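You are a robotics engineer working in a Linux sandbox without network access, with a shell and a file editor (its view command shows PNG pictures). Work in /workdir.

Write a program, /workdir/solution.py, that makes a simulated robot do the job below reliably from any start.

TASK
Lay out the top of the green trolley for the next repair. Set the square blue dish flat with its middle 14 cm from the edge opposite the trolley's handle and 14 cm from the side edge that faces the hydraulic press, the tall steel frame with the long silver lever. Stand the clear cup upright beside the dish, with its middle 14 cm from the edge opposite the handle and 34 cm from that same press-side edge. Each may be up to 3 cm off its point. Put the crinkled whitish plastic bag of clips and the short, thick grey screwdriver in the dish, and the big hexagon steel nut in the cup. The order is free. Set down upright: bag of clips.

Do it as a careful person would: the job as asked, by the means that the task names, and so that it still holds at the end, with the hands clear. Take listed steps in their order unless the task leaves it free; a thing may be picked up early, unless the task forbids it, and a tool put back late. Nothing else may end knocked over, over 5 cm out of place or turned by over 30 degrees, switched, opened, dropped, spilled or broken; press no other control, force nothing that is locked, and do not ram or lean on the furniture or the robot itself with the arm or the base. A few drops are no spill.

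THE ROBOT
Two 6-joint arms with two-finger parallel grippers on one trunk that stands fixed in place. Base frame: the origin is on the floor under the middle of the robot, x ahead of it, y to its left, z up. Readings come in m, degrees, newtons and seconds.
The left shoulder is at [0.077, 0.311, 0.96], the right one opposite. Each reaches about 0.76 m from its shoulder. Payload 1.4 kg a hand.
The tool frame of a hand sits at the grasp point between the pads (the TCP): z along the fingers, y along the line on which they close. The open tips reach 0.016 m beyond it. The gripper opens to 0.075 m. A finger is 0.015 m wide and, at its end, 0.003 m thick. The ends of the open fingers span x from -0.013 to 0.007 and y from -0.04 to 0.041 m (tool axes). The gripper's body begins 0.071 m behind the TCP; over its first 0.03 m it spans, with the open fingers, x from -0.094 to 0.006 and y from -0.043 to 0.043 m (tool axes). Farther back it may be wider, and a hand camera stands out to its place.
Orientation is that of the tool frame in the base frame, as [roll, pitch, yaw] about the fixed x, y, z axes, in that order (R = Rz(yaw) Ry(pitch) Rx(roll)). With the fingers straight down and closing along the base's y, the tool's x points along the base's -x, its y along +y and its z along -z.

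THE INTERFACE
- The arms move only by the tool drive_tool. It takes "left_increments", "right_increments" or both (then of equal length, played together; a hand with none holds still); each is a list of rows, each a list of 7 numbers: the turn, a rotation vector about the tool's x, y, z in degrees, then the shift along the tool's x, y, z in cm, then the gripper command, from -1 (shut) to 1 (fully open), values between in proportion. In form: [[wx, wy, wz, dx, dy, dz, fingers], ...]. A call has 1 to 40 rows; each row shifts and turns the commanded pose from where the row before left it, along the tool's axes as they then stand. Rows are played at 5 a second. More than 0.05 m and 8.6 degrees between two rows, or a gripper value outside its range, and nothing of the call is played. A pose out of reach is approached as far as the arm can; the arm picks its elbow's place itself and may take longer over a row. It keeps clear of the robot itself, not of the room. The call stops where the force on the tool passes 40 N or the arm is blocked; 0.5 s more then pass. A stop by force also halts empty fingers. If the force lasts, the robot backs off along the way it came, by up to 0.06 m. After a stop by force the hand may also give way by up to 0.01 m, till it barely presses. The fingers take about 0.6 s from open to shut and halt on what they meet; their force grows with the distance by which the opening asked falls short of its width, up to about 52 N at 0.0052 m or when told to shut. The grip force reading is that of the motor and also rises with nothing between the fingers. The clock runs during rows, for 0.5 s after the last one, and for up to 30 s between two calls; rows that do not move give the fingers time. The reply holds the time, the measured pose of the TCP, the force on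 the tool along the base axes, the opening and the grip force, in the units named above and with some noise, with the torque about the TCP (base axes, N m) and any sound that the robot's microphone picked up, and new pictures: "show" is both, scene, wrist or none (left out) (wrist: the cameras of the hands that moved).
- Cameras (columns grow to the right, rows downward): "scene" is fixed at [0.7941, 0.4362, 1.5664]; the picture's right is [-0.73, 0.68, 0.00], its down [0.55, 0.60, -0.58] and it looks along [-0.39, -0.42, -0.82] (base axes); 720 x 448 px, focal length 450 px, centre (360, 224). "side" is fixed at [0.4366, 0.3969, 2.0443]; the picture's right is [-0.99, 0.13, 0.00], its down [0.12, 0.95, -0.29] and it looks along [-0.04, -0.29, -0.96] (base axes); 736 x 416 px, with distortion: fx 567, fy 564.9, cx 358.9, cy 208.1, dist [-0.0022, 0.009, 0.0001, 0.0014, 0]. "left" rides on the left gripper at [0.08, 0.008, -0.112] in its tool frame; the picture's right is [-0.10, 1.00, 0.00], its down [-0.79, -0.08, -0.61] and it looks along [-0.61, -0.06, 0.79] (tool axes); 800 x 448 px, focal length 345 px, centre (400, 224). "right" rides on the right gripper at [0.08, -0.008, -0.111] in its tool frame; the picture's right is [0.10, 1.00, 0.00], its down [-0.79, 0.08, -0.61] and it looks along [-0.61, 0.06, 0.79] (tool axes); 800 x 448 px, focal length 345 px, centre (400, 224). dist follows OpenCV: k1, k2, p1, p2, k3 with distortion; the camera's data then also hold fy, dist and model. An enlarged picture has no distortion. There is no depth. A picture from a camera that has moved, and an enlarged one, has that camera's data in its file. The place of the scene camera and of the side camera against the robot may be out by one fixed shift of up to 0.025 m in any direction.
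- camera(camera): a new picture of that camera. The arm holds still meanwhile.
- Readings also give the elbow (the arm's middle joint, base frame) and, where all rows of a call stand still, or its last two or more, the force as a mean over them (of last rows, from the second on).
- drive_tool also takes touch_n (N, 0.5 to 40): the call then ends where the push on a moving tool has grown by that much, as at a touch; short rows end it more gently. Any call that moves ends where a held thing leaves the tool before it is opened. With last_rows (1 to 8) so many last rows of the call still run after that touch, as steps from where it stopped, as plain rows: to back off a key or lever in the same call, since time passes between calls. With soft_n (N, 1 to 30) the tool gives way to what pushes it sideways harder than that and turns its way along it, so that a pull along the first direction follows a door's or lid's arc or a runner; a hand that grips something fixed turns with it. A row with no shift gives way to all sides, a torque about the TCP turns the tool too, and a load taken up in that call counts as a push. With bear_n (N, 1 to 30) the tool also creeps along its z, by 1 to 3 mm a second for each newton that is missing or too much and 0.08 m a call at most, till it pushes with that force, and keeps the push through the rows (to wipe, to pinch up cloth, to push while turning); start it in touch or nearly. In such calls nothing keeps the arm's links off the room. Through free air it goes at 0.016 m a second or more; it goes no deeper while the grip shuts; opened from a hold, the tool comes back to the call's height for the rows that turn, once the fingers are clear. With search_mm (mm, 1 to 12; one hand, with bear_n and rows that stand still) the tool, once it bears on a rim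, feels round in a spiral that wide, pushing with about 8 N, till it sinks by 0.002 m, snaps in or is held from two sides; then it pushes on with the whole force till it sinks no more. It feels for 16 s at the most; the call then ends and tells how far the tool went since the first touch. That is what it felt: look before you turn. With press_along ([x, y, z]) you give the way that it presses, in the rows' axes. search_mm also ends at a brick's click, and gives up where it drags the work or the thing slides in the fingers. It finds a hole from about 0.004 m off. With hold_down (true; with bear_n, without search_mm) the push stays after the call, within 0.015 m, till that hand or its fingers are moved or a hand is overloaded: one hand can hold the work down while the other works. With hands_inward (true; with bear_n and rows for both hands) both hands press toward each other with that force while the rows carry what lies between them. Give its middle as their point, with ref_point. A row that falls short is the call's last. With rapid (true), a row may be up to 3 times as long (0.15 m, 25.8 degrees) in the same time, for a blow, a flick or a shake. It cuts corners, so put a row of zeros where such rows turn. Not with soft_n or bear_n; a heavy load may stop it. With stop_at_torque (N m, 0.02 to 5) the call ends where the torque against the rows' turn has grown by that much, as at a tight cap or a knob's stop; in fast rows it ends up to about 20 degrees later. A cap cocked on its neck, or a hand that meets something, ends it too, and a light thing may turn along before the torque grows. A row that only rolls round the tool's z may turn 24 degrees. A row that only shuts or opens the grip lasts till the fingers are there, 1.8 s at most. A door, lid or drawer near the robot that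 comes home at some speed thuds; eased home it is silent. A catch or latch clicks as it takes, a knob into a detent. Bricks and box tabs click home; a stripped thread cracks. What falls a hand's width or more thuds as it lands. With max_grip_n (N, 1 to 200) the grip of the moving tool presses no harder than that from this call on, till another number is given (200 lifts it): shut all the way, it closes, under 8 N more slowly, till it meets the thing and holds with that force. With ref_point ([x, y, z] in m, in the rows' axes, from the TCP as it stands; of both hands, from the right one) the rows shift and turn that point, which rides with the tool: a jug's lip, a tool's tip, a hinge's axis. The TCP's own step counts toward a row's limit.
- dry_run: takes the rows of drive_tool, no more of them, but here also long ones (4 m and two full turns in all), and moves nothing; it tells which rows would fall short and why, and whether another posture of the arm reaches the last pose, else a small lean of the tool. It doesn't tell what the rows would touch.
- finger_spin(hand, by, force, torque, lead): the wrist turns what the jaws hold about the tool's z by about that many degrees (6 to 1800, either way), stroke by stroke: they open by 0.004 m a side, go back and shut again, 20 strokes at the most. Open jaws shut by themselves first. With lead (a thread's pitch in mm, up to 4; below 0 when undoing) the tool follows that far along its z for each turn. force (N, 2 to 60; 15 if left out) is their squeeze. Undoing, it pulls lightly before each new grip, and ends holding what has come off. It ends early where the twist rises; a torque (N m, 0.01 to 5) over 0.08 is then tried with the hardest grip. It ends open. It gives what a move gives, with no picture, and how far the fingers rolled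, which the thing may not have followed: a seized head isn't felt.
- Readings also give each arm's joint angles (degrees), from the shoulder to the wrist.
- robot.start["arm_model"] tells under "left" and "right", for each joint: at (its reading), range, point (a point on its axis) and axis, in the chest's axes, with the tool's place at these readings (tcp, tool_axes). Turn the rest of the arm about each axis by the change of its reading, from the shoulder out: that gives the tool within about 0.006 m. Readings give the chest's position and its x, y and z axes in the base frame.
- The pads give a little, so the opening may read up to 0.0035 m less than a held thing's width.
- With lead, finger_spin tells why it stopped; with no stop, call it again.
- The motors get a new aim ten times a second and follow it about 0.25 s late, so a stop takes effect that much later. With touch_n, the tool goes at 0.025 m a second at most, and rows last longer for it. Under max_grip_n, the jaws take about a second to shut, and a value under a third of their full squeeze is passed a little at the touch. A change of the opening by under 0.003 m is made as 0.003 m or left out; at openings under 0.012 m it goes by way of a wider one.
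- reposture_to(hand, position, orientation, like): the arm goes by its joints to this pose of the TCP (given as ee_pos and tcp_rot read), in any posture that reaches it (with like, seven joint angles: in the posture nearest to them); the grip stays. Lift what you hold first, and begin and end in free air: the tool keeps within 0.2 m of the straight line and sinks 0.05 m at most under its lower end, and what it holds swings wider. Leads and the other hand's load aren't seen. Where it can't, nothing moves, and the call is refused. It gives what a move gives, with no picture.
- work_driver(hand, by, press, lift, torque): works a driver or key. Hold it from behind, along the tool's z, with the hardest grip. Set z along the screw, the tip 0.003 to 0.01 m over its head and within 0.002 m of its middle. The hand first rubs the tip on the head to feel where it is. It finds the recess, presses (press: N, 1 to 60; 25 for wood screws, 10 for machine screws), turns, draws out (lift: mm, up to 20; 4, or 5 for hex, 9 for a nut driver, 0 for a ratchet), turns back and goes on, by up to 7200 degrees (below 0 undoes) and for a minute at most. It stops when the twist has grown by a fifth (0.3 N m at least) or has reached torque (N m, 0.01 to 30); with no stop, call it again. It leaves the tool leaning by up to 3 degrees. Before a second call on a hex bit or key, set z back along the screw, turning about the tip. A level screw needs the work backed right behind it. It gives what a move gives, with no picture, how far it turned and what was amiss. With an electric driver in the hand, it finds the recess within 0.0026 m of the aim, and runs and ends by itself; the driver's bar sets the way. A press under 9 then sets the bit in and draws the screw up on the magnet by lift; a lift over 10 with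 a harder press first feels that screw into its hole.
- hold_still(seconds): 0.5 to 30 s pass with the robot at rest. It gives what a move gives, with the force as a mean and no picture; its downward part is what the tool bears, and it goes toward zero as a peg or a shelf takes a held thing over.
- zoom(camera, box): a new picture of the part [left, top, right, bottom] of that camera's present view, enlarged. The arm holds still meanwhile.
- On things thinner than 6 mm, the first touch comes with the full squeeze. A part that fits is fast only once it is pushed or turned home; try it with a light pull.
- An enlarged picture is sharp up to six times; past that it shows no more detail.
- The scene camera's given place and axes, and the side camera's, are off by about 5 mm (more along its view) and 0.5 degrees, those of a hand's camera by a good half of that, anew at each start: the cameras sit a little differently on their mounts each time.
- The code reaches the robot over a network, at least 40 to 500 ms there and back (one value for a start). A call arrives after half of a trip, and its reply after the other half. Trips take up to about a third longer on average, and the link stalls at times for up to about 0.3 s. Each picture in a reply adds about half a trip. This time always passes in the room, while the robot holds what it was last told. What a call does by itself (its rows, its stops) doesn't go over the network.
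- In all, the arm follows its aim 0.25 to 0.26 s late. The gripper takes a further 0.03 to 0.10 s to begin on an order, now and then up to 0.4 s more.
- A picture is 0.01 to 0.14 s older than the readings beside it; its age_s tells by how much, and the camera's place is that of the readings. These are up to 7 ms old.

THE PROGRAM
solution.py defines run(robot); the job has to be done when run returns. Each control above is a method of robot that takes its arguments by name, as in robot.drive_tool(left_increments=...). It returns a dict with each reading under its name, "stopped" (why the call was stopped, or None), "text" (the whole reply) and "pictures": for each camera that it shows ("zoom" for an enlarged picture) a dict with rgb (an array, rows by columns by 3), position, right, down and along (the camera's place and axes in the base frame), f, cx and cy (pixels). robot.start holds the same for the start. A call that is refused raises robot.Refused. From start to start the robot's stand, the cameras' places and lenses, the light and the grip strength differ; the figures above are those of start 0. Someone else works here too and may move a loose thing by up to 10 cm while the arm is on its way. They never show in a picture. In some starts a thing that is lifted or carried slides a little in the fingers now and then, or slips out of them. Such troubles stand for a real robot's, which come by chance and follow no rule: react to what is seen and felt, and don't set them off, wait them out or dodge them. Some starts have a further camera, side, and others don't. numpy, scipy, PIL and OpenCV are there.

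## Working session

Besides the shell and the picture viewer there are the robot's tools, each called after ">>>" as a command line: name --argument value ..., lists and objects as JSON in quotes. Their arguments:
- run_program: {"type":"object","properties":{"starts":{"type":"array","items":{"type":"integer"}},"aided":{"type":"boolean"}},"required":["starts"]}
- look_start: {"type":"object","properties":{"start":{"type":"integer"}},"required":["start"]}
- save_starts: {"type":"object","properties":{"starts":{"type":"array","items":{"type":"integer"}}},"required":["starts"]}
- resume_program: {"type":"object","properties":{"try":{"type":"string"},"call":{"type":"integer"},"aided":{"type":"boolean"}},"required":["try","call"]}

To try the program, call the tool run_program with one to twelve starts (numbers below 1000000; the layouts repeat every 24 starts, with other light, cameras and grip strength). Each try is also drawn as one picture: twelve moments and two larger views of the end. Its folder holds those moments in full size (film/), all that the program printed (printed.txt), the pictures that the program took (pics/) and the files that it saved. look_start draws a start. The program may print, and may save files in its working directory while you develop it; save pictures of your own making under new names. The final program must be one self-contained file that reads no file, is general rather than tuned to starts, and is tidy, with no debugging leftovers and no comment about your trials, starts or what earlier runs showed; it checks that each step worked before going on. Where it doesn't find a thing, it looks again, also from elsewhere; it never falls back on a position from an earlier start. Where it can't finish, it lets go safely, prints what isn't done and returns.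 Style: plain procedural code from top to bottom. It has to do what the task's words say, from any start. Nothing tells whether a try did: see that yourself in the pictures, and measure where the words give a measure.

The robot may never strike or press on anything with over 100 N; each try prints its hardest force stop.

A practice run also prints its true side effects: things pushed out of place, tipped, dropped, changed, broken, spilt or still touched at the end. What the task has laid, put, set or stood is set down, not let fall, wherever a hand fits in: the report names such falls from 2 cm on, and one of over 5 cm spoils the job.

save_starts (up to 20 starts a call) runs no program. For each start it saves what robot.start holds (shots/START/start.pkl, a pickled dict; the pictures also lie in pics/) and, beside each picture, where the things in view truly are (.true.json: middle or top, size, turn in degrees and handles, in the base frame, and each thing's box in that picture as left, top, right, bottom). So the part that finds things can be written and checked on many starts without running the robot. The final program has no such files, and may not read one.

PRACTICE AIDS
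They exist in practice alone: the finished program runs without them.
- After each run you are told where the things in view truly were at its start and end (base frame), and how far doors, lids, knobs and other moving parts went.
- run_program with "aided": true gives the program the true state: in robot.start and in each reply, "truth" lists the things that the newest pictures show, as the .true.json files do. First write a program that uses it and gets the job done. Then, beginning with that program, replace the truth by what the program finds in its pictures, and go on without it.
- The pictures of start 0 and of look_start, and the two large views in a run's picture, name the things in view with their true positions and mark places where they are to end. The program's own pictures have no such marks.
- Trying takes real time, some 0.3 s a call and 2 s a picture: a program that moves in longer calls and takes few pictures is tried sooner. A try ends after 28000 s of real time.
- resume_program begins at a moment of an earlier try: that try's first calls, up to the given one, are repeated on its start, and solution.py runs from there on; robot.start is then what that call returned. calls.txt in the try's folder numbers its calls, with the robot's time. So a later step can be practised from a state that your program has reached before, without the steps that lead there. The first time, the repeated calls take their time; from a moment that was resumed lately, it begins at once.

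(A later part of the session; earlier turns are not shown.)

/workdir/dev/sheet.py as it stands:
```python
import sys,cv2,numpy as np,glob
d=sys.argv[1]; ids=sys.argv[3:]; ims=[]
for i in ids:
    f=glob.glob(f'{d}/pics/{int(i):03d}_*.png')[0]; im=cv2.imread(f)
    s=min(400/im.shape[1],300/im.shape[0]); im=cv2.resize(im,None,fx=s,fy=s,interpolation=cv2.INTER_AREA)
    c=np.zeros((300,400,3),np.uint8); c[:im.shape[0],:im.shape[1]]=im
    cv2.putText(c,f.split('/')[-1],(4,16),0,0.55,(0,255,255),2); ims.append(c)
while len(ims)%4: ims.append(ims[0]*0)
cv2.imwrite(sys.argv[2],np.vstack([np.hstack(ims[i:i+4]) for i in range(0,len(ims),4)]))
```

```bash
cd /workdir; python dev/sheet.py runs/031_start406 /tmp/s406.png 10 25 42 81 95 107 121 134 169 183 194 230; ls runs/031_start409/pics | grep png | head -42 | tr '\n' ' '; echo; ls runs/031_start401/pics | grep png | head -40 | tr '\n' ' '; echo; ls runs/031_start400/pics | grep png | head -22 | tr '\n' ' '; echo;  ls runs/031_start408/pics | grep png | head -22 | tr '\n' ' '; echo; ls runs/031_start407/pics | grep png | sed -n 55,80p | tr '\n' ' '; echo; for s in 400 401 408 409; do echo $s; head -56 runs/031_start$s/calls.txt | awk '{printf "%s:%s%s ", $1,$2,substr($4,1,1)}'; echo; done; sed -n 120,165p runs/031_start407/calls.txt | awk '{printf "%s:%s%s ", $1,$2,substr($4,1,1)}'
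```

```text
000_left.png 000_right.png 000_scene.png 000_side.png 001_zoom.png 003_zoom.png 007_left.png 008_right.png 010_zoom.png 011_zoom.png 014_left.png 015_zoom.png 016_zoom.png 019_left.png 020_zoom.png 021_zoom.png 032_left.png 033_right.png 034_zoom.png 035_zoom.png 038_left.png 039_zoom.png 040_zoom.png 043_left.png 044_zoom.png 045_zoom.png 055_left.png 056_right.png 057_zoom.png 058_zoom.png 061_left.png 062_zoom.png 063_zoom.png 065_left.png 067_zoom.png 068_zoom.png 071_left.png 079_left.png 080_zoom.png 081_zoom.png 096_left.png 097_right.png 
000_left.png 000_right.png 000_scene.png 000_side.png 001_zoom.png 003_zoom.png 007_left.png 008_right.png 009_zoom.png 010_zoom.png 013_left.png 014_zoom.png 015_zoom.png 017_left.png 019_zoom.png 020_zoom.png 023_left.png 037_left.png 038_right.png 039_zoom.png 040_zoom.png 043_left.png 044_zoom.png 045_zoom.png 047_left.png 049_zoom.png 050_zoom.png 056_left.png 057_right.png 058_zoom.png 059_zoom.png 062_left.png 063_zoom.png 064_zoom.png 066_left.png 068_zoom.png 069_zoom.png 072_left.png 080_left.png 081_zoom.png 
000_left.png 000_right.png 000_scene.png 000_side.png 001_zoom.png 003_zoom.png 007_left.png 008_right.png 009_zoom.png 010_zoom.png 013_left.png 014_zoom.png 015_zoom.png 018_left.png 019_zoom.png 020_zoom.png 026_left.png 027_right.png 028_zoom.png 029_zoom.png 032_left.png 033_zoom.png 
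000_left.png 000_right.png 000_scene.png 000_side.png 001_zoom.png 003_zoom.png 007_left.png 008_right.png 010_zoom.png 011_zoom.png 014_left.png 015_zoom.png 016_zoom.png 019_left.png 020_zoom.png 021_zoom.png 027_left.png 028_right.png 029_zoom.png 030_zoom.png 033_left.png 034_zoom.png 
130_zoom.png 132_right.png 133_zoom.png 134_zoom.png 139_right.png 144_right.png 145_zoom.png 146_zoom.png 157_left.png 158_right.png 159_zoom.png 160_zoom.png 162_right.png 163_zoom.png 164_zoom.png 167_right.png 168_zoom.png 169_zoom.png 172_right.png 181_left.png 182_right.png 183_zoom.png 184_zoom.png 187_right.png 188_zoom.png 189_zoom.png 
400
1:13.0z 2:14.1z 3:18.0d 4:20.4d 5:21.4d 6:22.8d 7:23.5z 8:23.9z 9:33.7d 10:34.7d 11:35.4z 12:35.8z 13:39.6d 14:40.6d 15:41.2z 16:41.7z 17:44.7d 18:46.9d 19:52.5d 20:53.6d 21:54.9d 22:55.6z 23:56.0z 24:64.0d 25:65.0d 26:65.7z 27:66.1z 28:69.8d 29:70.8d 30:71.5z 31:72.0z 32:74.4d 33:76.4d 34:77.4d 35:78.9d 36:81.3d 37:82.9d 38:84.3d 39:86.0d 40:88.8d 41:89.8d 42:90.4z 43:90.9z 44:92.9d 45:94.7d 46:96.2d 47:97.6d 48:98.6d 49:100.2d 50:102.2d 51:104.8d 52:108.0d 53:109.0d 54:110.4d 55:111.0z 56:111.5z 
401
1:13.1z 2:13.8z 3:17.5d 4:20.5d 5:21.3d 6:22.5d 7:22.9z 8:23.1z 9:31.9d 10:32.7d 11:33.1z 12:33.2z 13:36.6d 14:37.4d 15:37.7z 16:38.1z 17:40.1d 18:41.9d 19:42.7d 20:44.0d 21:45.8d 22:47.2d 23:48.4d 24:50.6d 25:52.0d 26:53.8d 27:56.0d 28:61.6d 29:62.5d 30:63.8d 31:64.1z 32:64.3z 33:73.3d 34:74.2d 35:74.6z 36:74.7z 37:78.2d 38:79.1d 39:79.4z 40:79.6z 41:82.2d 42:84.2d 43:89.7d 44:90.5d 45:91.4d 46:91.8z 47:92.0z 48:100.5d 49:101.3d 50:101.6z 51:101.8z 52:105.3d 53:106.1d 54:106.5z 55:106.7z 56:108.9d 
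408
1:13.2z 2:14.0z 3:18.4d 4:21.7d 5:22.6d 6:23.9d 7:24.4z 8:24.7z 9:34.4d 10:35.3d 11:35.8z 12:36.2z 13:39.8d 14:40.7d 15:41.2z 16:41.5z 17:44.4d 18:46.5d 19:52.0d 20:53.0d 21:54.2d 22:54.6z 23:55.0z 24:62.0d 25:62.9d 26:63.4z 27:63.7z 28:67.3d 29:68.2d 30:68.8z 31:69.1z 32:71.2d 33:73.1d 34:74.0d 35:75.4d 36:77.7d 37:79.2d 38:80.6d 39:82.2d 40:84.7d 41:85.6d 42:86.1z 43:86.5z 44:89.0d 45:90.3d 46:91.6d 47:92.5d 48:94.0d 49:95.9d 50:98.5d 51:101.2d 52:102.1d 53:103.3d 54:103.8z 55:104.1z 56:113.5d 
409
1:13.4z 2:14.3z 3:18.5d 4:21.5d 5:22.4d 6:23.7d 7:24.3z 8:24.7z 9:34.8d 10:35.7d 11:36.3z 12:36.7z 13:39.9d 14:40.8d 15:41.4z 16:41.8z 17:44.5d 18:45.8d 19:47.0d 20:48.7d 21:50.8d 22:52.8d 23:59.6d 24:60.5d 25:61.8d 26:62.4z 27:62.8z 28:72.7d 29:73.6d 30:74.2z 31:74.6z 32:78.3d 33:79.3d 34:79.8z 35:80.2z 36:82.8d 37:84.2d 38:86.7d 39:88.6d 40:91.1d 41:97.7d 42:98.7d 43:100.1d 44:100.7z 45:101.0z 46:110.3d 47:111.3d 48:111.8z 49:112.2z 50:115.7d 51:116.6d 52:117.2z 53:117.6z 54:120.2d 55:122.2d 56:123.2d 
120:201.0d 121:201.2z 122:201.4z 123:203.6d 124:204.7d 125:205.9d 126:206.7d 127:208.0d 128:209.8d 129:211.5d 130:215.3d 131:216.0d 132:217.0d 133:217.3z 134:217.4z 135:225.1d 136:225.9d 137:226.2z 138:226.3z 139:229.8d 140:230.5d 141:230.9z 142:231.0z 143:233.1d 144:234.6d 145:235.4d 146:236.6d 147:238.6d 148:241.0d 149:242.4d 150:244.3d 151:245.9d 152:249.5d 153:250.2d 154:251.3d 155:251.5z 156:251.6z 157:259.3d 158:260.1d 159:260.4z 160:260.5z 161:264.0d 162:264.8d 163:265.1z 164:265.2z 165:267.3d 
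```

View /tmp/s406.png

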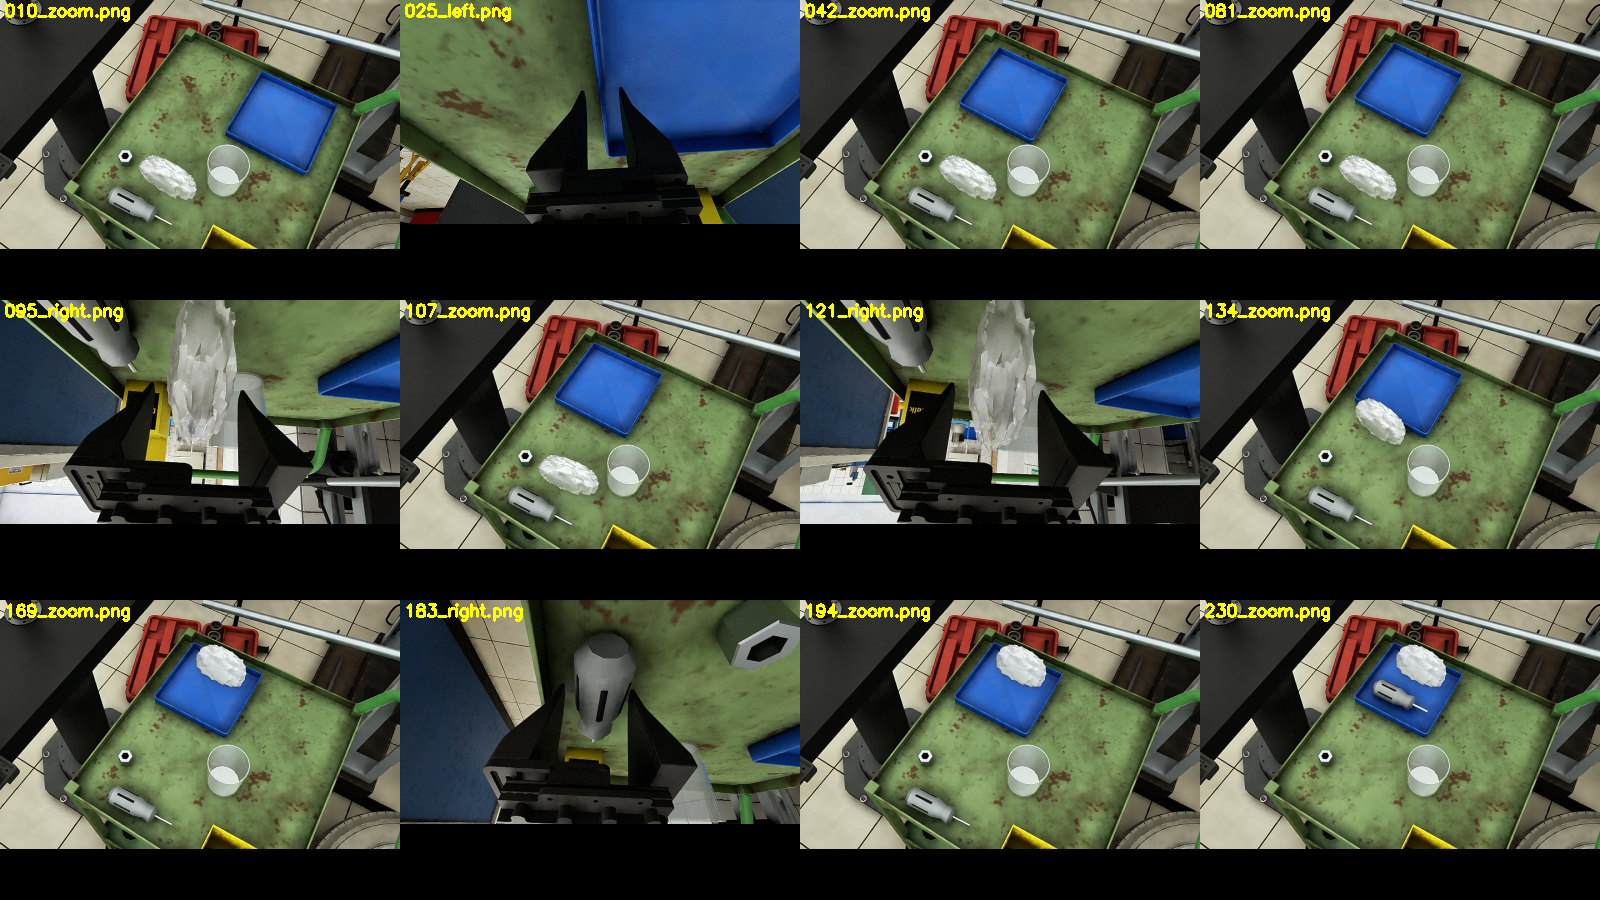

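```bash
cd /workdir; python dev/sheet.py runs/031_start409 /tmp/s409.png 10 14 19 20 34 38 43 44 57 65 71 80; python dev/sheet.py runs/031_start401 /tmp/a.png 9 23 39 44 47 49 58 66;  python dev/sheet.py runs/031_start400 /tmp/b.png 9 18 19 28; python dev/sheet.py runs/031_start408 /tmp/c.png 10 19 20 29; python dev/sheet.py runs/031_start407 /tmp/d.png 159 167 172 183; python -c "
import cv2,numpy as np
cv2.imwrite('/tmp/rest.png',np.vstack([cv2.imread('/tmp/%s.png'%k) for k in 'abcd']))"
```

```text
(no output)
```

View /tmp/s409.png

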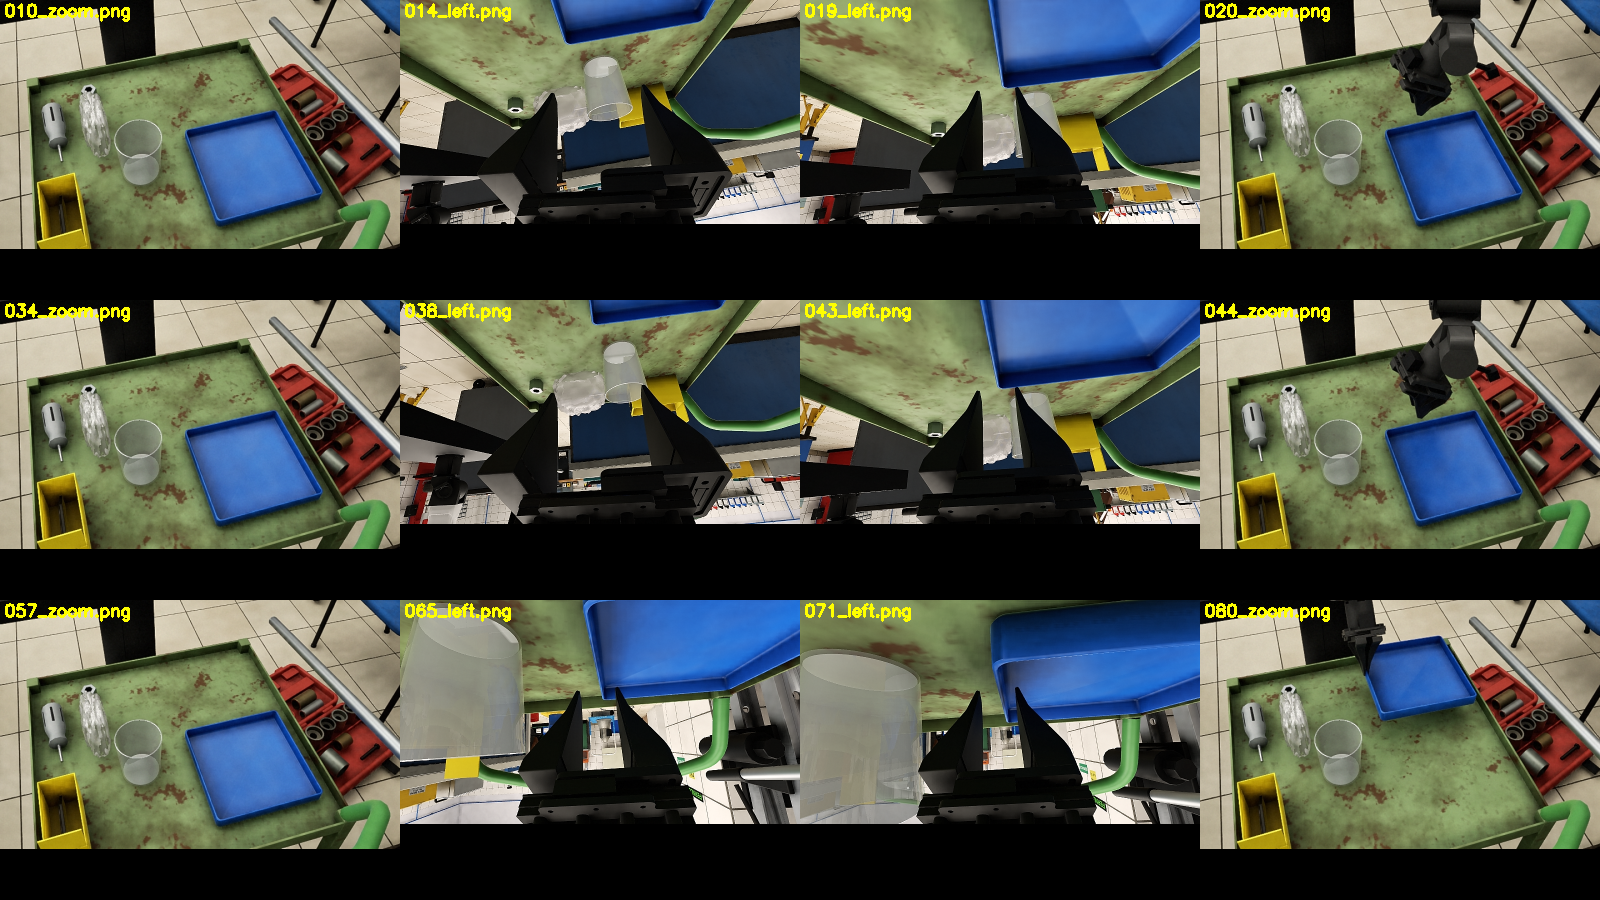

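View /tmp/rest.png

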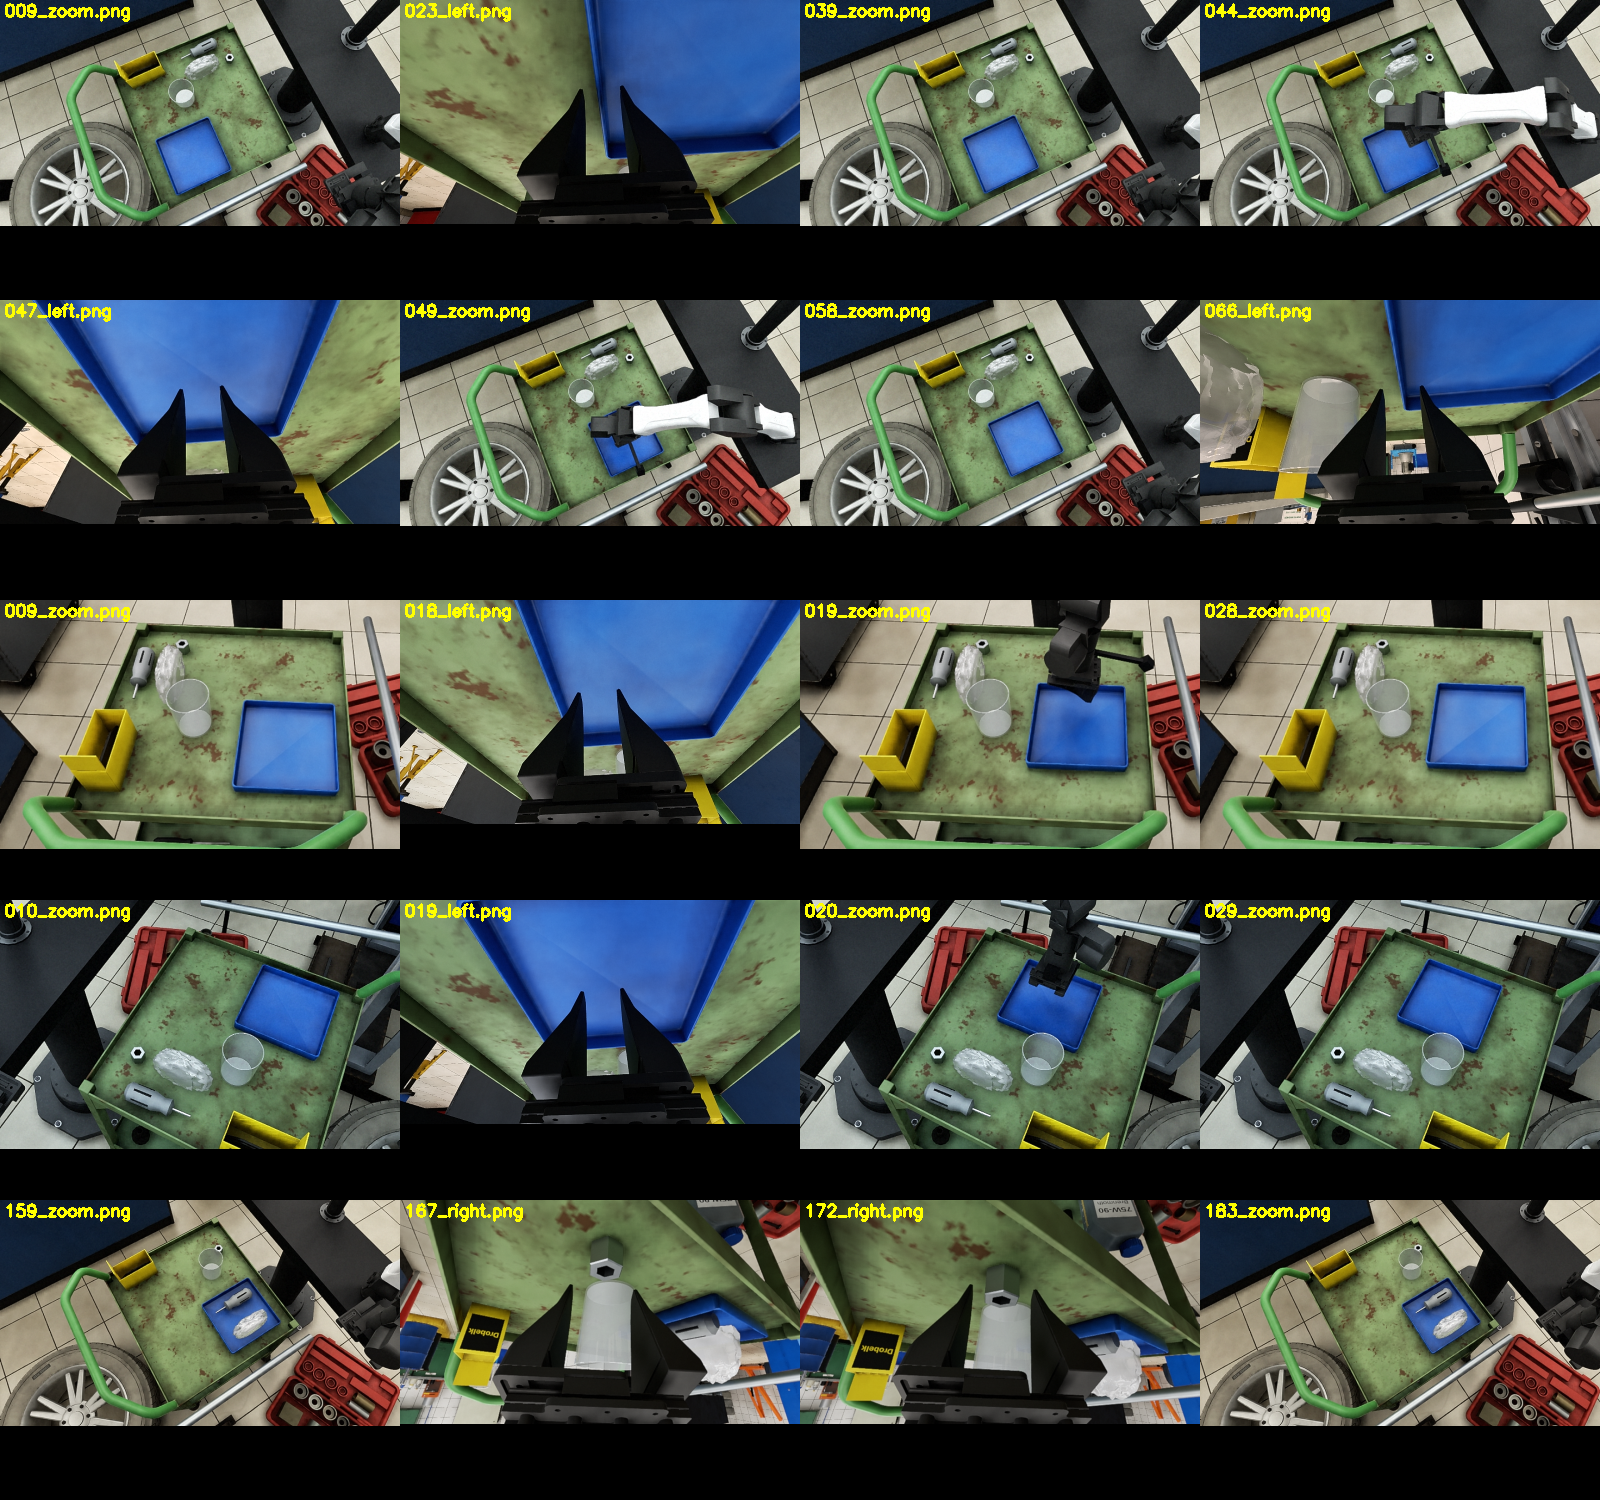

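```bash
cd /workdir; cat dev/build.sh; sh dev/build.sh; diff <(cat dev/solution_final_v13.py) solution.py | head -150
```

```text
#!/bin/sh
cd /workdir
if [ "$1" = final ]; then cat src/*.py > solution.py; else cat src/*.py dev/tail.py $1 > solution.py; fi
python3 -m py_compile solution.py && wc -l solution.py
1496 solution.py
1415a1416,1496
> 
> 
> # ================= development logging
> import pickle, time, traceback
> np.set_printoptions(precision=3, suppress=True, linewidth=250)
> _LOG, _OUT, _B = [], open('trace.txt', 'w'), {}
> _NM = {'dish':'weight tray','cup':'mixing cup','bag':'bag of clips','screwdriver':'stubby screwdriver','nut':'nut','carton':'open carton'}
> def _say(*a):
>     print('[%d]' % (len(_LOG) - 1), *a, file=_OUT, flush=True)
> def _truth(r):
>     return {n: t for n in _NM for t in r.get('truth', []) if t['name'] == _NM[n] and 'centre' in t}
> def _pack(r):
>     r = dict(r)
>     r['pictures'] = {c: {**p, 'rgb': cv2.imencode('.png', np.asarray(p['rgb']), [cv2.IMWRITE_PNG_COMPRESSION, 1])[1]} for c, p in (r.get('pictures') or {}).items()}
>     return r
> class _Spy:
>     def __init__(s, robot):
>         s.robot, s.start, s.Refused = robot, robot.start, robot.Refused
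>         _LOG.append(('start', {}, _pack(robot.start)))
>         for t in robot.start.get('truth', []):
>             if t['name'] == 'tool trolley top tray': _B['c0'] = np.array(t['top'])
>         _B['truth'] = _truth(robot.start)
>     def __getattr__(s, name):
>         def call(**k):
>             r = getattr(s.robot, name)(**k)
>             _LOG.append((name, k, _pack(r)))
>             extra = [l for l in r['text'].split('\n') if not l.startswith(('left', 'right', 'chest', 'clock')) and 'times' not in l and 'stops so far' not in l and 'stopped in' not in l and l.strip()]
>             extra = [l for l in extra if 'stops so far' not in l and l.strip() not in str(r['stopped'])]
>             if r['stopped'] or extra: _say('  !!', name, r['stopped'], extra)
>             if r.get('pictures'):
>                 for n, t in _truth(r).items():
>                     o = _B['truth'].get(n)
>                     if o is None or np.abs(np.subtract(o['centre'], t['centre'])).max() > 0.0015 or abs(o['tilt'] - t['tilt']) > 1.5 or abs(o['yaw'] - t['yaw']) > 3:
>                         _say('     truth', n, np.array(t['centre']) - _B.get('c0', 0), 'yaw', t['yaw'], 'tilt', t['tilt'], 'foot %.3f' % (t['foot_top_z'][0] - 0.725))
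>                         _B['truth'][n] = t
>             return r
>         return call
> def _wrap(name, after):
>     f = globals()[name]
>     def g(*a, **k):
>         out = f(*a, **k)
>         try: after(out, *a, **k)
>         except Exception: _say('log error', traceback.format_exc())
>         return out
>     globals()[name] = g
> def _last():
>     return [r for n, k, r in _LOG if 'clock' in r][-1]
> def _drive(out, robot, arm, poses, *a, **k):
>     p = hand_pose(arm); e = -pose_gap(p, poses[-1]); r = _last(); h = arm['side']
>     _say('drive', h[0], 't%.0f' % r['clock'], poses[-1][:3, 3], attitude(arm, poses[-1]).round(), 'err', (e[:3] * 1000).round(1), e[3:].round(1), 'F', r[h + '_contact_force'], 'gap', arm['gap'], '' if out else 'STOPPED')
> def _fingers(out, robot, arm, gap, **k):
>     _say('fingers', gap, k, '->', arm['gap'], out[arm['side'] + '_grip_force'], hand_pose(arm)[:3, 3])
> def _locate(out, bench, views, names):
>     _B['bench'] = bench
>     parts = []
>     for n in names:
>         t = bench['things'].get(n)
>         if t is None: parts.append(n + ' NONE'); continue
>         tr = _B['truth'].get(n)
>         where = ((t['place'][:2] + _B['c0'][:2] - tr['centre'][:2]) * 1000).round().astype(int) if tr and 'c0' in _B else t['place'][:2]
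>         parts.append('%s%s%s%s' % (t['shape'][:3] + t['shape'][len(n):][:4], '' if t['seen'] else '?', str(where).replace(' ', ',').replace(',,', ',').replace('[,', '['), '/'.join('%d' % (100 * m) for m in t['marks'])))
>     _say('locate', len(views), *parts, 'MOVED %s' % out if out else '')
> def _plan(out, bench, name, *a, **k):
>     if out is None: return _say('PLAN', name, None)
>     a = out['arm']; pick = frame_at(bench['things'][name]['place']) @ out['hold']; put = frame_at(out['goal']) @ out['hold']
>     _say('PLAN', name, bench['things'][name]['place'], a['side'], 'pick', pick[:3, 3], attitude(a, pick)[:2].round(), 'put', put[:3, 3], attitude(a, put)[:2].round(), 'via', out['way'][1][:3, 3])
> _place_hand_view = place_hand_view
> def place_hand_view(bench, arm, view):
>     before = hand_pose(arm); out = _place_hand_view(bench, arm, view); e = pose_gap(before, hand_pose(arm))
>     _say('  hand view', arm['side'][0], out is not None, (e[:3] * 1000).round(1), e[3:].round(1), len(arm['tip shifts']))
>     return out
> _wrap('cup_is_filled', lambda out, *a: _say('cup filled', out)); _wrap('drive', _drive); _wrap('set_fingers', _fingers); _wrap('locate', _locate); _wrap('plan_move', _plan)
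> _run = _run0 = run
> def run(robot):
>     t0 = time.time()
>     try:
>         _run(_Spy(robot))
>     except Exception:
>         _say(traceback.format_exc()); print(traceback.format_exc()[-600:])
>     pickle.dump(_LOG, open('log.pkl', 'wb'))
>     print('calls', len(_LOG), 'real %.0f' % (time.time() - t0))
```

>>> run_program --starts '[409]'

```text
start 409: the program ran to its end; ended at 408 s after 221 calls; force stops 0; side effects: none; picture: runs/032_start409/film.png
truly, at the start (base frame, m): weight tray middle [0.65, 0.12, 0.737], turned 0.0 degrees; tool trolley top tray top [0.565, -0.015, 0.725], turned 0.0 degrees; bag of clips middle [0.499, -0.151, 0.778], turned 90.0 degrees; weight tray top [0.65, 0.12, 0.728], turned 0.0 degrees; mixing cup middle [0.6, -0.08, 0.775], turned 0.0 degrees; nut middle [0.39, -0.15, 0.738], turned 0.0 degrees; stubby screwdriver middle [0.482, -0.228, 0.743], turned 4.0 degrees
truly, at the end (base frame, m): weight tray middle [0.448, 0.115, 0.737], turned 0.0 degrees; tool trolley top tray top [0.565, -0.015, 0.725], turned 0.0 degrees; bag of clips middle [0.446, 0.169, 0.782], turned 87.0 degrees; weight tray top [0.448, 0.115, 0.728], turned 0.0 degrees; mixing cup middle [0.463, -0.087, 0.775], turned 0.0 degrees; nut middle [0.471, -0.083, 0.742], turned 0.0 degrees; stubby screwdriver middle [0.442, 0.071, 0.747], turned 0.0 degrees
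truly, parts that move: hydraulic press pump lever turns from 0 (shut) to 20 (open) degrees: -0 at the start, -0 to -0 on the way, -0 at the end; hydraulic press release knob turns from 0 (shut) to 90 (open) degrees: 0 at the start, 0 to 0 on the way, 0 at the end
calls 222 real 718
```

```bash
cd /workdir; cp dev/solution_final_v13.py solution.py; cut -c1-230 runs/032_start409/trace.txt | head -70; grep -n '!!\|PLAN\|MOVED' runs/032_start409/trace.txt | cut -c1-220
```

```text
[2]   hand view l True [-3.8 16.1  1.5] [ 3.6 -5.1  2.4] 0
[2]   hand view r True [6.8 8.7 9.8] [ 0.6 -4.9 -1.8] 1
[3] drive l t17 [-0.315  0.391  0.29 ] [0. 0. 0.] err [-0.9  0.6  0.3] [ 1.  -2.2 -0. ] F [4.3, 3.6, 2.9] gap 0.075 
[4] drive r t20 [-0.31  -0.369  0.29 ] [0. 0. 0.] err [-2.   0.1 -2.9] [-0.5 -0.7 -0.2] F [-2.0, 2.6, -2.4] gap 0.075 
[5]   hand view l True [-0.3 -0.7  1. ] [ 0.4 -0.2  0.2] 0
[6]   hand view r True [-0.5 -4.   1.6] [ 0.3 -0.   0. ] 1
[8] locate 4 dis[0.085,0.135]14/27/79/73 car[0.131,-0.207]8/9/25/37 cup[0.034,-0.065]51/0/135/122 nut[-0.175,-0.132]83/121/116/125 bag[-0.067,-0.134]40/23/63/60 scr[-0.084,-0.213]2/9/77/68 
[8] PLAN dish [ 0.085  0.135  0.    -0.172] left pick [-0.012  0.11   0.023] [-91. -30.] put [-0.202  0.1    0.023] [-90. -30.] via [-0.107  0.105  0.041]
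[9] drive l t33 [-0.012  0.11   0.19 ] [-91. -30.   0.] err [-6.7  2.9  2. ] [-1.7 -4.8  1.8] F [-1.9, 0.3, 0.7] gap 0.075 
[10]   hand view l True [ 16.9  -7.4 -15.7] [ 1.3  1.3 -0.1] 1
[12] locate 3 dis[0.084,0.136]20/81/29 car[0.129,-0.207]10/23/41 cup[0.034,-0.064]89/135/63 nut[-0.176,-0.134]118/67/129 bag[-0.067,-0.134]22/66/60 scr[-0.083,-0.213]0/77/69 
[13] drive l t38 [-0.013  0.11   0.06 ] [-90. -30.   0.] err [-0.1  0.9 -0. ] [ 0.1 -0.   0.4] F [1.7, -0.7, 1.0] gap 0.0306 
[14]   hand view l True [-13.6  -0.1   5.2] [-0.2 -0.6 -0.1] 1
[16] locate 3 dis[0.084,0.136]18/82/31 car[0.129,-0.207]19/22/40 cup[0.034,-0.065]9/135/118 nut[-0.176,-0.134]0/68/129 bag[-0.067,-0.134]10/66/61 scr[-0.083,-0.213]0/77/70 
[17] drive l t43 [-0.013  0.11   0.052] [-91. -30.   1.] err [-1.5  0.1  0.4] [ 0.2  0.1 -0.1] F [-7.9, 1.3, 1.0] gap 0.0306 
[18]   !! drive_tool stopped in row 6 (left hand): the force on the tool changed by as much as was asked; the commanded pose now lies on the row's line, as far along as the tool got []
[18] drive l t45 [-0.013  0.11   0.027] [-91. -30.   0.] err [ 0.8 -1.5 -1.2] [ 0.2 -0.5 -0.2] F [3.5, -1.2, -0.8] gap 0.0306 STOPPED
[19] drive l t47 [-0.012  0.109  0.061] [-91. -30.   1.] err [-2.1  2.8 -3.4] [-0.   0.7 -0. ] F [1.3, -0.5, -1.8] gap 0.0306 
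[20] drive l t50 [-0.012  0.109  0.2  ] [-91. -30.   1.] err [-9.8  5.  -3.1] [-1.1 -2.2  0.6] F [5.2, -2.1, 0.2] gap 0.0306 
[21] drive l t56 [-0.315  0.391  0.29 ] [0. 0. 0.] err [ 0.8  4.5 -0.8] [ 0.7 -2.2  0.3] F [3.0, -0.1, 1.5] gap 0.0749 
[22]   hand view l True [-3.1  2.   0.2] [-0.3 -0.5 -0.3] 1
[23]   hand view r True [-0.  0.  0.] [-0.  -0.   0.1] 1
[25] locate 4 dis[0.085,0.135]13/27/79/73 car[0.133,-0.211]8/19/28/20 cup[0.034,-0.065]50/0/135/123 nut[-0.177,-0.133]104/122/75/128 bag[-0.067,-0.134]39/23/63/60 scr[-0.084,-0.213]4/9/77/69 
[25] PLAN dish [ 0.085  0.135  0.    -0.187] left pick [0.049 0.039 0.023] [ -1. -40.] put [-0.141  0.028  0.023] [ -0. -40.] via [-0.046  0.034  0.068]
[26] drive l t69 [0.049 0.039 0.19 ] [ -1. -40.   0.] err [-4.3  6.5 -0.8] [-2.8 -4.  -1. ] F [-11.1, 5.5, -1.4] gap 0.0749 
[27]   hand view l True [11.   2.8 -3.2] [0.3 2.2 0.1] 2
[29] locate 3 dis[0.085,0.136]20/80/61 car[0.135,-0.205]3/29/12 cup[0.034,-0.065]60/135/0 nut[-0.176,-0.134]0/68/128 bag[-0.066,-0.134]0/66/11 scr[-0.084,-0.213]0/76/61 
[30] drive l t74 [0.05  0.039 0.06 ] [ -0. -40.   0.] err [ 3.8 -0.1 -3.5] [ 0.3 -0.1 -0.2] F [1.7, -0.9, 1.5] gap 0.03 
[31]   hand view l True [-2.3  0.1  2.9] [-0.   0.1 -0.4] 3
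[33] locate 3 dis[0.085,0.136]22/65/59 car[0.129,-0.206]0/16/40 cup[0.034,-0.065]13/136/0 nut[-0.177,-0.133]0/75/127 bag[-0.067,-0.134]0/66/31 scr[-0.084,-0.213]0/77/70 
[34] drive l t78 [0.049 0.039 0.052] [ -1. -40.   0.] err [ 2.1 -0.4  3.9] [ 0.1 -0.4  0.1] F [-1.7, 2.6, 1.5] gap 0.03 
[35] drive l t80 [0.049 0.039 0.052] [ -1. -40.   0.] err [ 2.3 -0.8 -0.6] [-0.3 -0.3 -0.1] F [13.9, -7.1, -2.6] gap 0.03 
[36]   !! drive_tool stopped in row 2 (left hand): the force on the tool changed by as much as was asked; the commanded pose now lies on the row's line, as far along as the tool got []
[36] drive l t81 [0.049 0.039 0.027] [ -0. -40.  -0.] err [ 1.9  1.7 19.6] [ 0.4 -0.8 -0.2] F [1.5, -1.4, -0.7] gap 0.03 STOPPED
[37] drive l t83 [0.051 0.04  0.081] [ -1. -41.   0.] err [-0.2  0.4 -2.9] [0.2 0.4 0.1] F [6.2, -2.4, -3.7] gap 0.03 
[38] drive l t86 [0.051 0.04  0.2  ] [ -1. -41.   0.] err [-3.5  0.6 -5.3] [-0.6 -1.3 -0.4] F [2.3, -0.8, -1.6] gap 0.03 
[39] drive l t90 [-0.315  0.391  0.29 ] [0. 0. 0.] err [-0.5 -2.1  1.3] [ 0.7 -1.8  0.1] F [3.0, -0.2, 1.3] gap 0.0747 
[40]   hand view l True [-3.1  0.2  1. ] [ 0.6 -1.7  0.1] 3
[41]   hand view r True [-0.3 -0.4  0.2] [-0.  -0.  -0.1] 1
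[43] locate 4 dis[0.085,0.135]15/26/79/73 car[0.133,-0.211]8/19/29/21 cup[0.034,-0.065]51/0/135/122 nut[-0.177,-0.133]84/122/75/128 bag[-0.067,-0.134]39/23/64/60 scr[-0.084,-0.213]3/9/77/69 
[43] PLAN dish [ 0.085  0.135  0.    -0.186] left pick [-0.012  0.164  0.024] [ 89. -10.] put [-0.202  0.154  0.024] [ 90. -10.] via [-0.107  0.159  0.042]
[44] drive l t103 [-0.012  0.164  0.19 ] [ 89. -10.   0.] err [-14.    2.5  -1.3] [-1.7 -6.2 -0.1] F [-7.6, 1.9, -1.7] gap 0.0747 
[45]   hand view l True [ 4.5 12.6 -2.8] [-1.3  0.3  0.2] 3
[47] locate 3 dis[0.084,0.136]43/82/7 car[0.129,-0.206]0/23/42 cup[0.034,-0.065]0/135/101 nut[-0.176,-0.134]0/68/129 bag[-0.067,-0.134]0/66/61 scr[-0.084,-0.213]0/77/69 
[48] drive l t108 [-0.013  0.165  0.06 ] [ 90. -10.  -0.] err [ 0.3 -0.2  0.9] [0.  0.2 0.1] F [-6.5, 2.1, 0.9] gap 0.0302 
[49]   hand view l True [ 6.3 -3.5 -1.7] [ 0.5 -0.2 -0.2] 4
[51] locate 3 dis[0.084,0.136]31/74/27 car[0.129,-0.206]0/23/42 cup[0.034,-0.065]0/135/116 nut[-0.176,-0.134]0/68/129 bag[-0.067,-0.134]0/66/61 scr[-0.084,-0.213]0/76/70 
[52] drive l t112 [-0.013  0.165  0.052] [ 89. -11.  -0.] err [-0.1  1.3 -0.7] [ 0.1 -0.   0.3] F [9.4, -2.7, -0.3] gap 0.0302 
[53] drive l t115 [-0.013  0.165  0.028] [ 89. -10.   0.] err [-3.3  0.3 -3.2] [ 0.3  0.8 -0.1] F [-8.5, 3.1, 0.9] gap 0.0302 
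[54]   hand view l True [-3.3 -0.7  3. ] [ 0.  -0.2 -0.1] 4
[55] drive l t117 [-0.013  0.165  0.024] [ 89. -10.   1.] err [ 0.1 -2.5  0.8] [-0.1  0.  -0.1] F [-10.8, 2.6, 1.1] gap 0.0302 
[56] drive l t118 [-0.013  0.165  0.024] [ 89. -10.   1.] err [-0.2 -0.  -2.6] [-0.1 -0.  -0.1] F [5.9, -2.0, -1.4] gap 0.0302 
[57] drive l t120 [-0.013  0.165  0.024] [ 89. -10.   1.] err [-0.2  0.9  2.7] [0.  0.2 0.1] F [2.9, -1.4, -0.7] gap 0.0302 
[58] drive l t121 [-0.013  0.165  0.024] [ 89. -10.   1.] err [ 0.9 -1.2  0.9] [-0.1 -0.4 -0.1] F [-4.7, 0.4, 0.9] gap 0.0302 
[59] fingers 0 {'max_grip_n': 40} -> 0.0027 52.1 [-0.012  0.164  0.024]
[60] drive l t124 [-0.011  0.164  0.042] [ 89. -10.   1.] err [-7.7  1.3 -7. ] [ 0.4  1.7 -0.1] F [10.9, -4.1, -3.5] gap 0.0027 
[61] drive l t126 [-0.011  0.164  0.042] [ 89. -11.   2.] err [-4.3  2.  -5.1] [-0.1  0.1  0.2] F [-8.9, 1.6, -1.7] gap 0.0027 
[62] drive l t127 [-0.011  0.164  0.042] [ 89. -11.   3.] err [-2.2  0.5  3.9] [-0.2 -1.  -0.2] F [-6.3, 1.3, -3.3] gap 0.0027 
[63] drive l t130 [-0.202  0.153  0.042] [ 89. -10.   1.] err [-6.   3.2 -1. ] [-0.   0.5 -0.2] F [4.7, -0.8, -3.5] gap 0.0027 
[64]   hand view l False [0. 0. 0.] [0. 0. 0.] 4
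[66] locate 2 car[0.129,-0.206]17/48 cup[0.034,-0.065]134/124 nut[-0.177,-0.133]76/127 bag[-0.067,-0.134]66/61 scr[-0.084,-0.213]75/68 
[67] drive l t134 [-0.202  0.153  0.041] [ 89. -10.   1.] err [-2.4  1.  -0.1] [0.1 0.1 0.2] F [-3.9, 3.7, -1.1] gap 0.0027 
[68] drive l t135 [-0.202  0.153  0.031] [ 89. -10.   1.] err [ 2.3 -1.7  0.8] [-0.1 -0.3 -0.2] F [0.7, 0.0, -1.8] gap 0.0027 
[69] drive l t137 [-0.202  0.153  0.025] [ 89. -10.   1.] err [-0.9  0.8 -0. ] [0.2 0.2 0.1] F [-0.4, 0.7, -0.7] gap 0.0027 
[70] drive l t138 [-0.202  0.153  0.021] [ 89. -10.   1.] err [ 0.5 -0.5  0.5] [-0.1 -0.1  0.1] F [-0.5, 0.3, -0.3] gap 0.0027 
[72] fingers 0.02 {} -> 0.0198 0.0 [-0.207  0.155  0.021]
[73] drive l t143 [-0.207  0.155  0.056] [ 89. -11.   2.] err [ 0.6 -0.9  2.5] [ 0. -0. -0.] F [0.8, 0.3, -2.5] gap 0.0198 
[74] drive l t145 [-0.207  0.155  0.2  ] [ 89. -11.   2.] err [-0.3  1.4  1.8] [0.1 0.2 0.1] F [-0.7, 0.2, -1.4] gap 0.0198 
[75] drive l t151 [-0.315  0.391  0.29 ] [0. 0. 0.] err [-0.4 -2.   0.4] [ 1.2 -2.7  0.2] F [1.0, -1.2, 0.5] gap 0.075 
[76]   hand view l True [-5.8  0.8  0.9] [ 0.2 -0.7 -0. ] 4
8:[8] PLAN dish [ 0.085  0.135  0.    -0.172] left pick [-0.012  0.11   0.023] [-91. -30.] put [-0.202  0.1    0.023] [-90. -30.] via [-0.107  0.105  0.041]
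16:[18]   !! drive_tool stopped in row 6 (left hand): the force on the tool changed by as much as was asked; the commanded pose now lies on the row's line, as far along as the tool got []
24:[25] PLAN dish [ 0.085  0.135  0.    -0.187] left pick [0.049 0.039 0.023] [ -1. -40.] put [-0.141  0.028  0.023] [ -0. -40.] via [-0.046  0.034  0.068]
33:[36]   !! drive_tool stopped in row 2 (left hand): the force on the tool changed by as much as was asked; the commanded pose now lies on the row's line, as far along as the tool got []
41:[43] PLAN dish [ 0.085  0.135  0.    -0.186] left pick [-0.012  0.164  0.024] [ 89. -10.] put [-0.202  0.154  0.024] [ 90. -10.] via [-0.107  0.159  0.042]
73:[79] PLAN bag [-0.067 -0.134  0.     2.346] right pick [-0.087 -0.135  0.064] [  2. -40.] put [-0.138  0.181  0.067] [ -0. -40.] via [-0.191  0.01   0.109]
100:[110] PLAN screwdriver [-0.083 -0.213  0.     3.823] right pick [-0.091 -0.213  0.023] [  3. -20.] put [-0.125  0.086  0.026] [ -0. -20.] via [-0.128 -0.066  0.068]
106:[118] locate 3 dis[-0.119,0.131]11/55/49 car[0.13,-0.207]37/23/37 cup[0.034,-0.065]21/135/124 nut[-0.173,-0.133]13/125/117 bag[-0.119,0.186]0/60/84 scr[-0.017,-0.191]65/55/57 MOVED ['screwdriver']
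113:[125] PLAN screwdriver [-0.017 -0.191  0.     4.617] right pick [-0.037 -0.193  0.023] [  4. -20.] put [-0.138  0.086  0.026] [ -0. -20.] via [-0.088 -0.053  0.173]
129:[144]   !! drive_tool stopped in row 5 (right hand): the force on the tool changed by as much as was asked; the commanded pose now lies on the row's line, as far along as the tool got []
141:[156] PLAN cup [ 0.034 -0.065  0.     0.   ] right pick [ 0.02  -0.103  0.094] [-15. -30.] put [-0.12  -0.113  0.094] [-15. -30.] via [-0.05  -0.108  0.112]
170:[189] PLAN nut [-0.175 -0.132  0.     0.   ] right pick [-0.178 -0.134  0.032] [ 30. -30.] put [-0.105 -0.075  0.152] [ 30. -30.] via [-0.142 -0.104  0.152]
```

```bash
cd /workdir; cmp solution.py dev/solution_final_v13.py && echo final; wc -l solution.py; grep -n 'open(\|pickle\|truth' solution.py
```

```text
final
1415 solution.py
```

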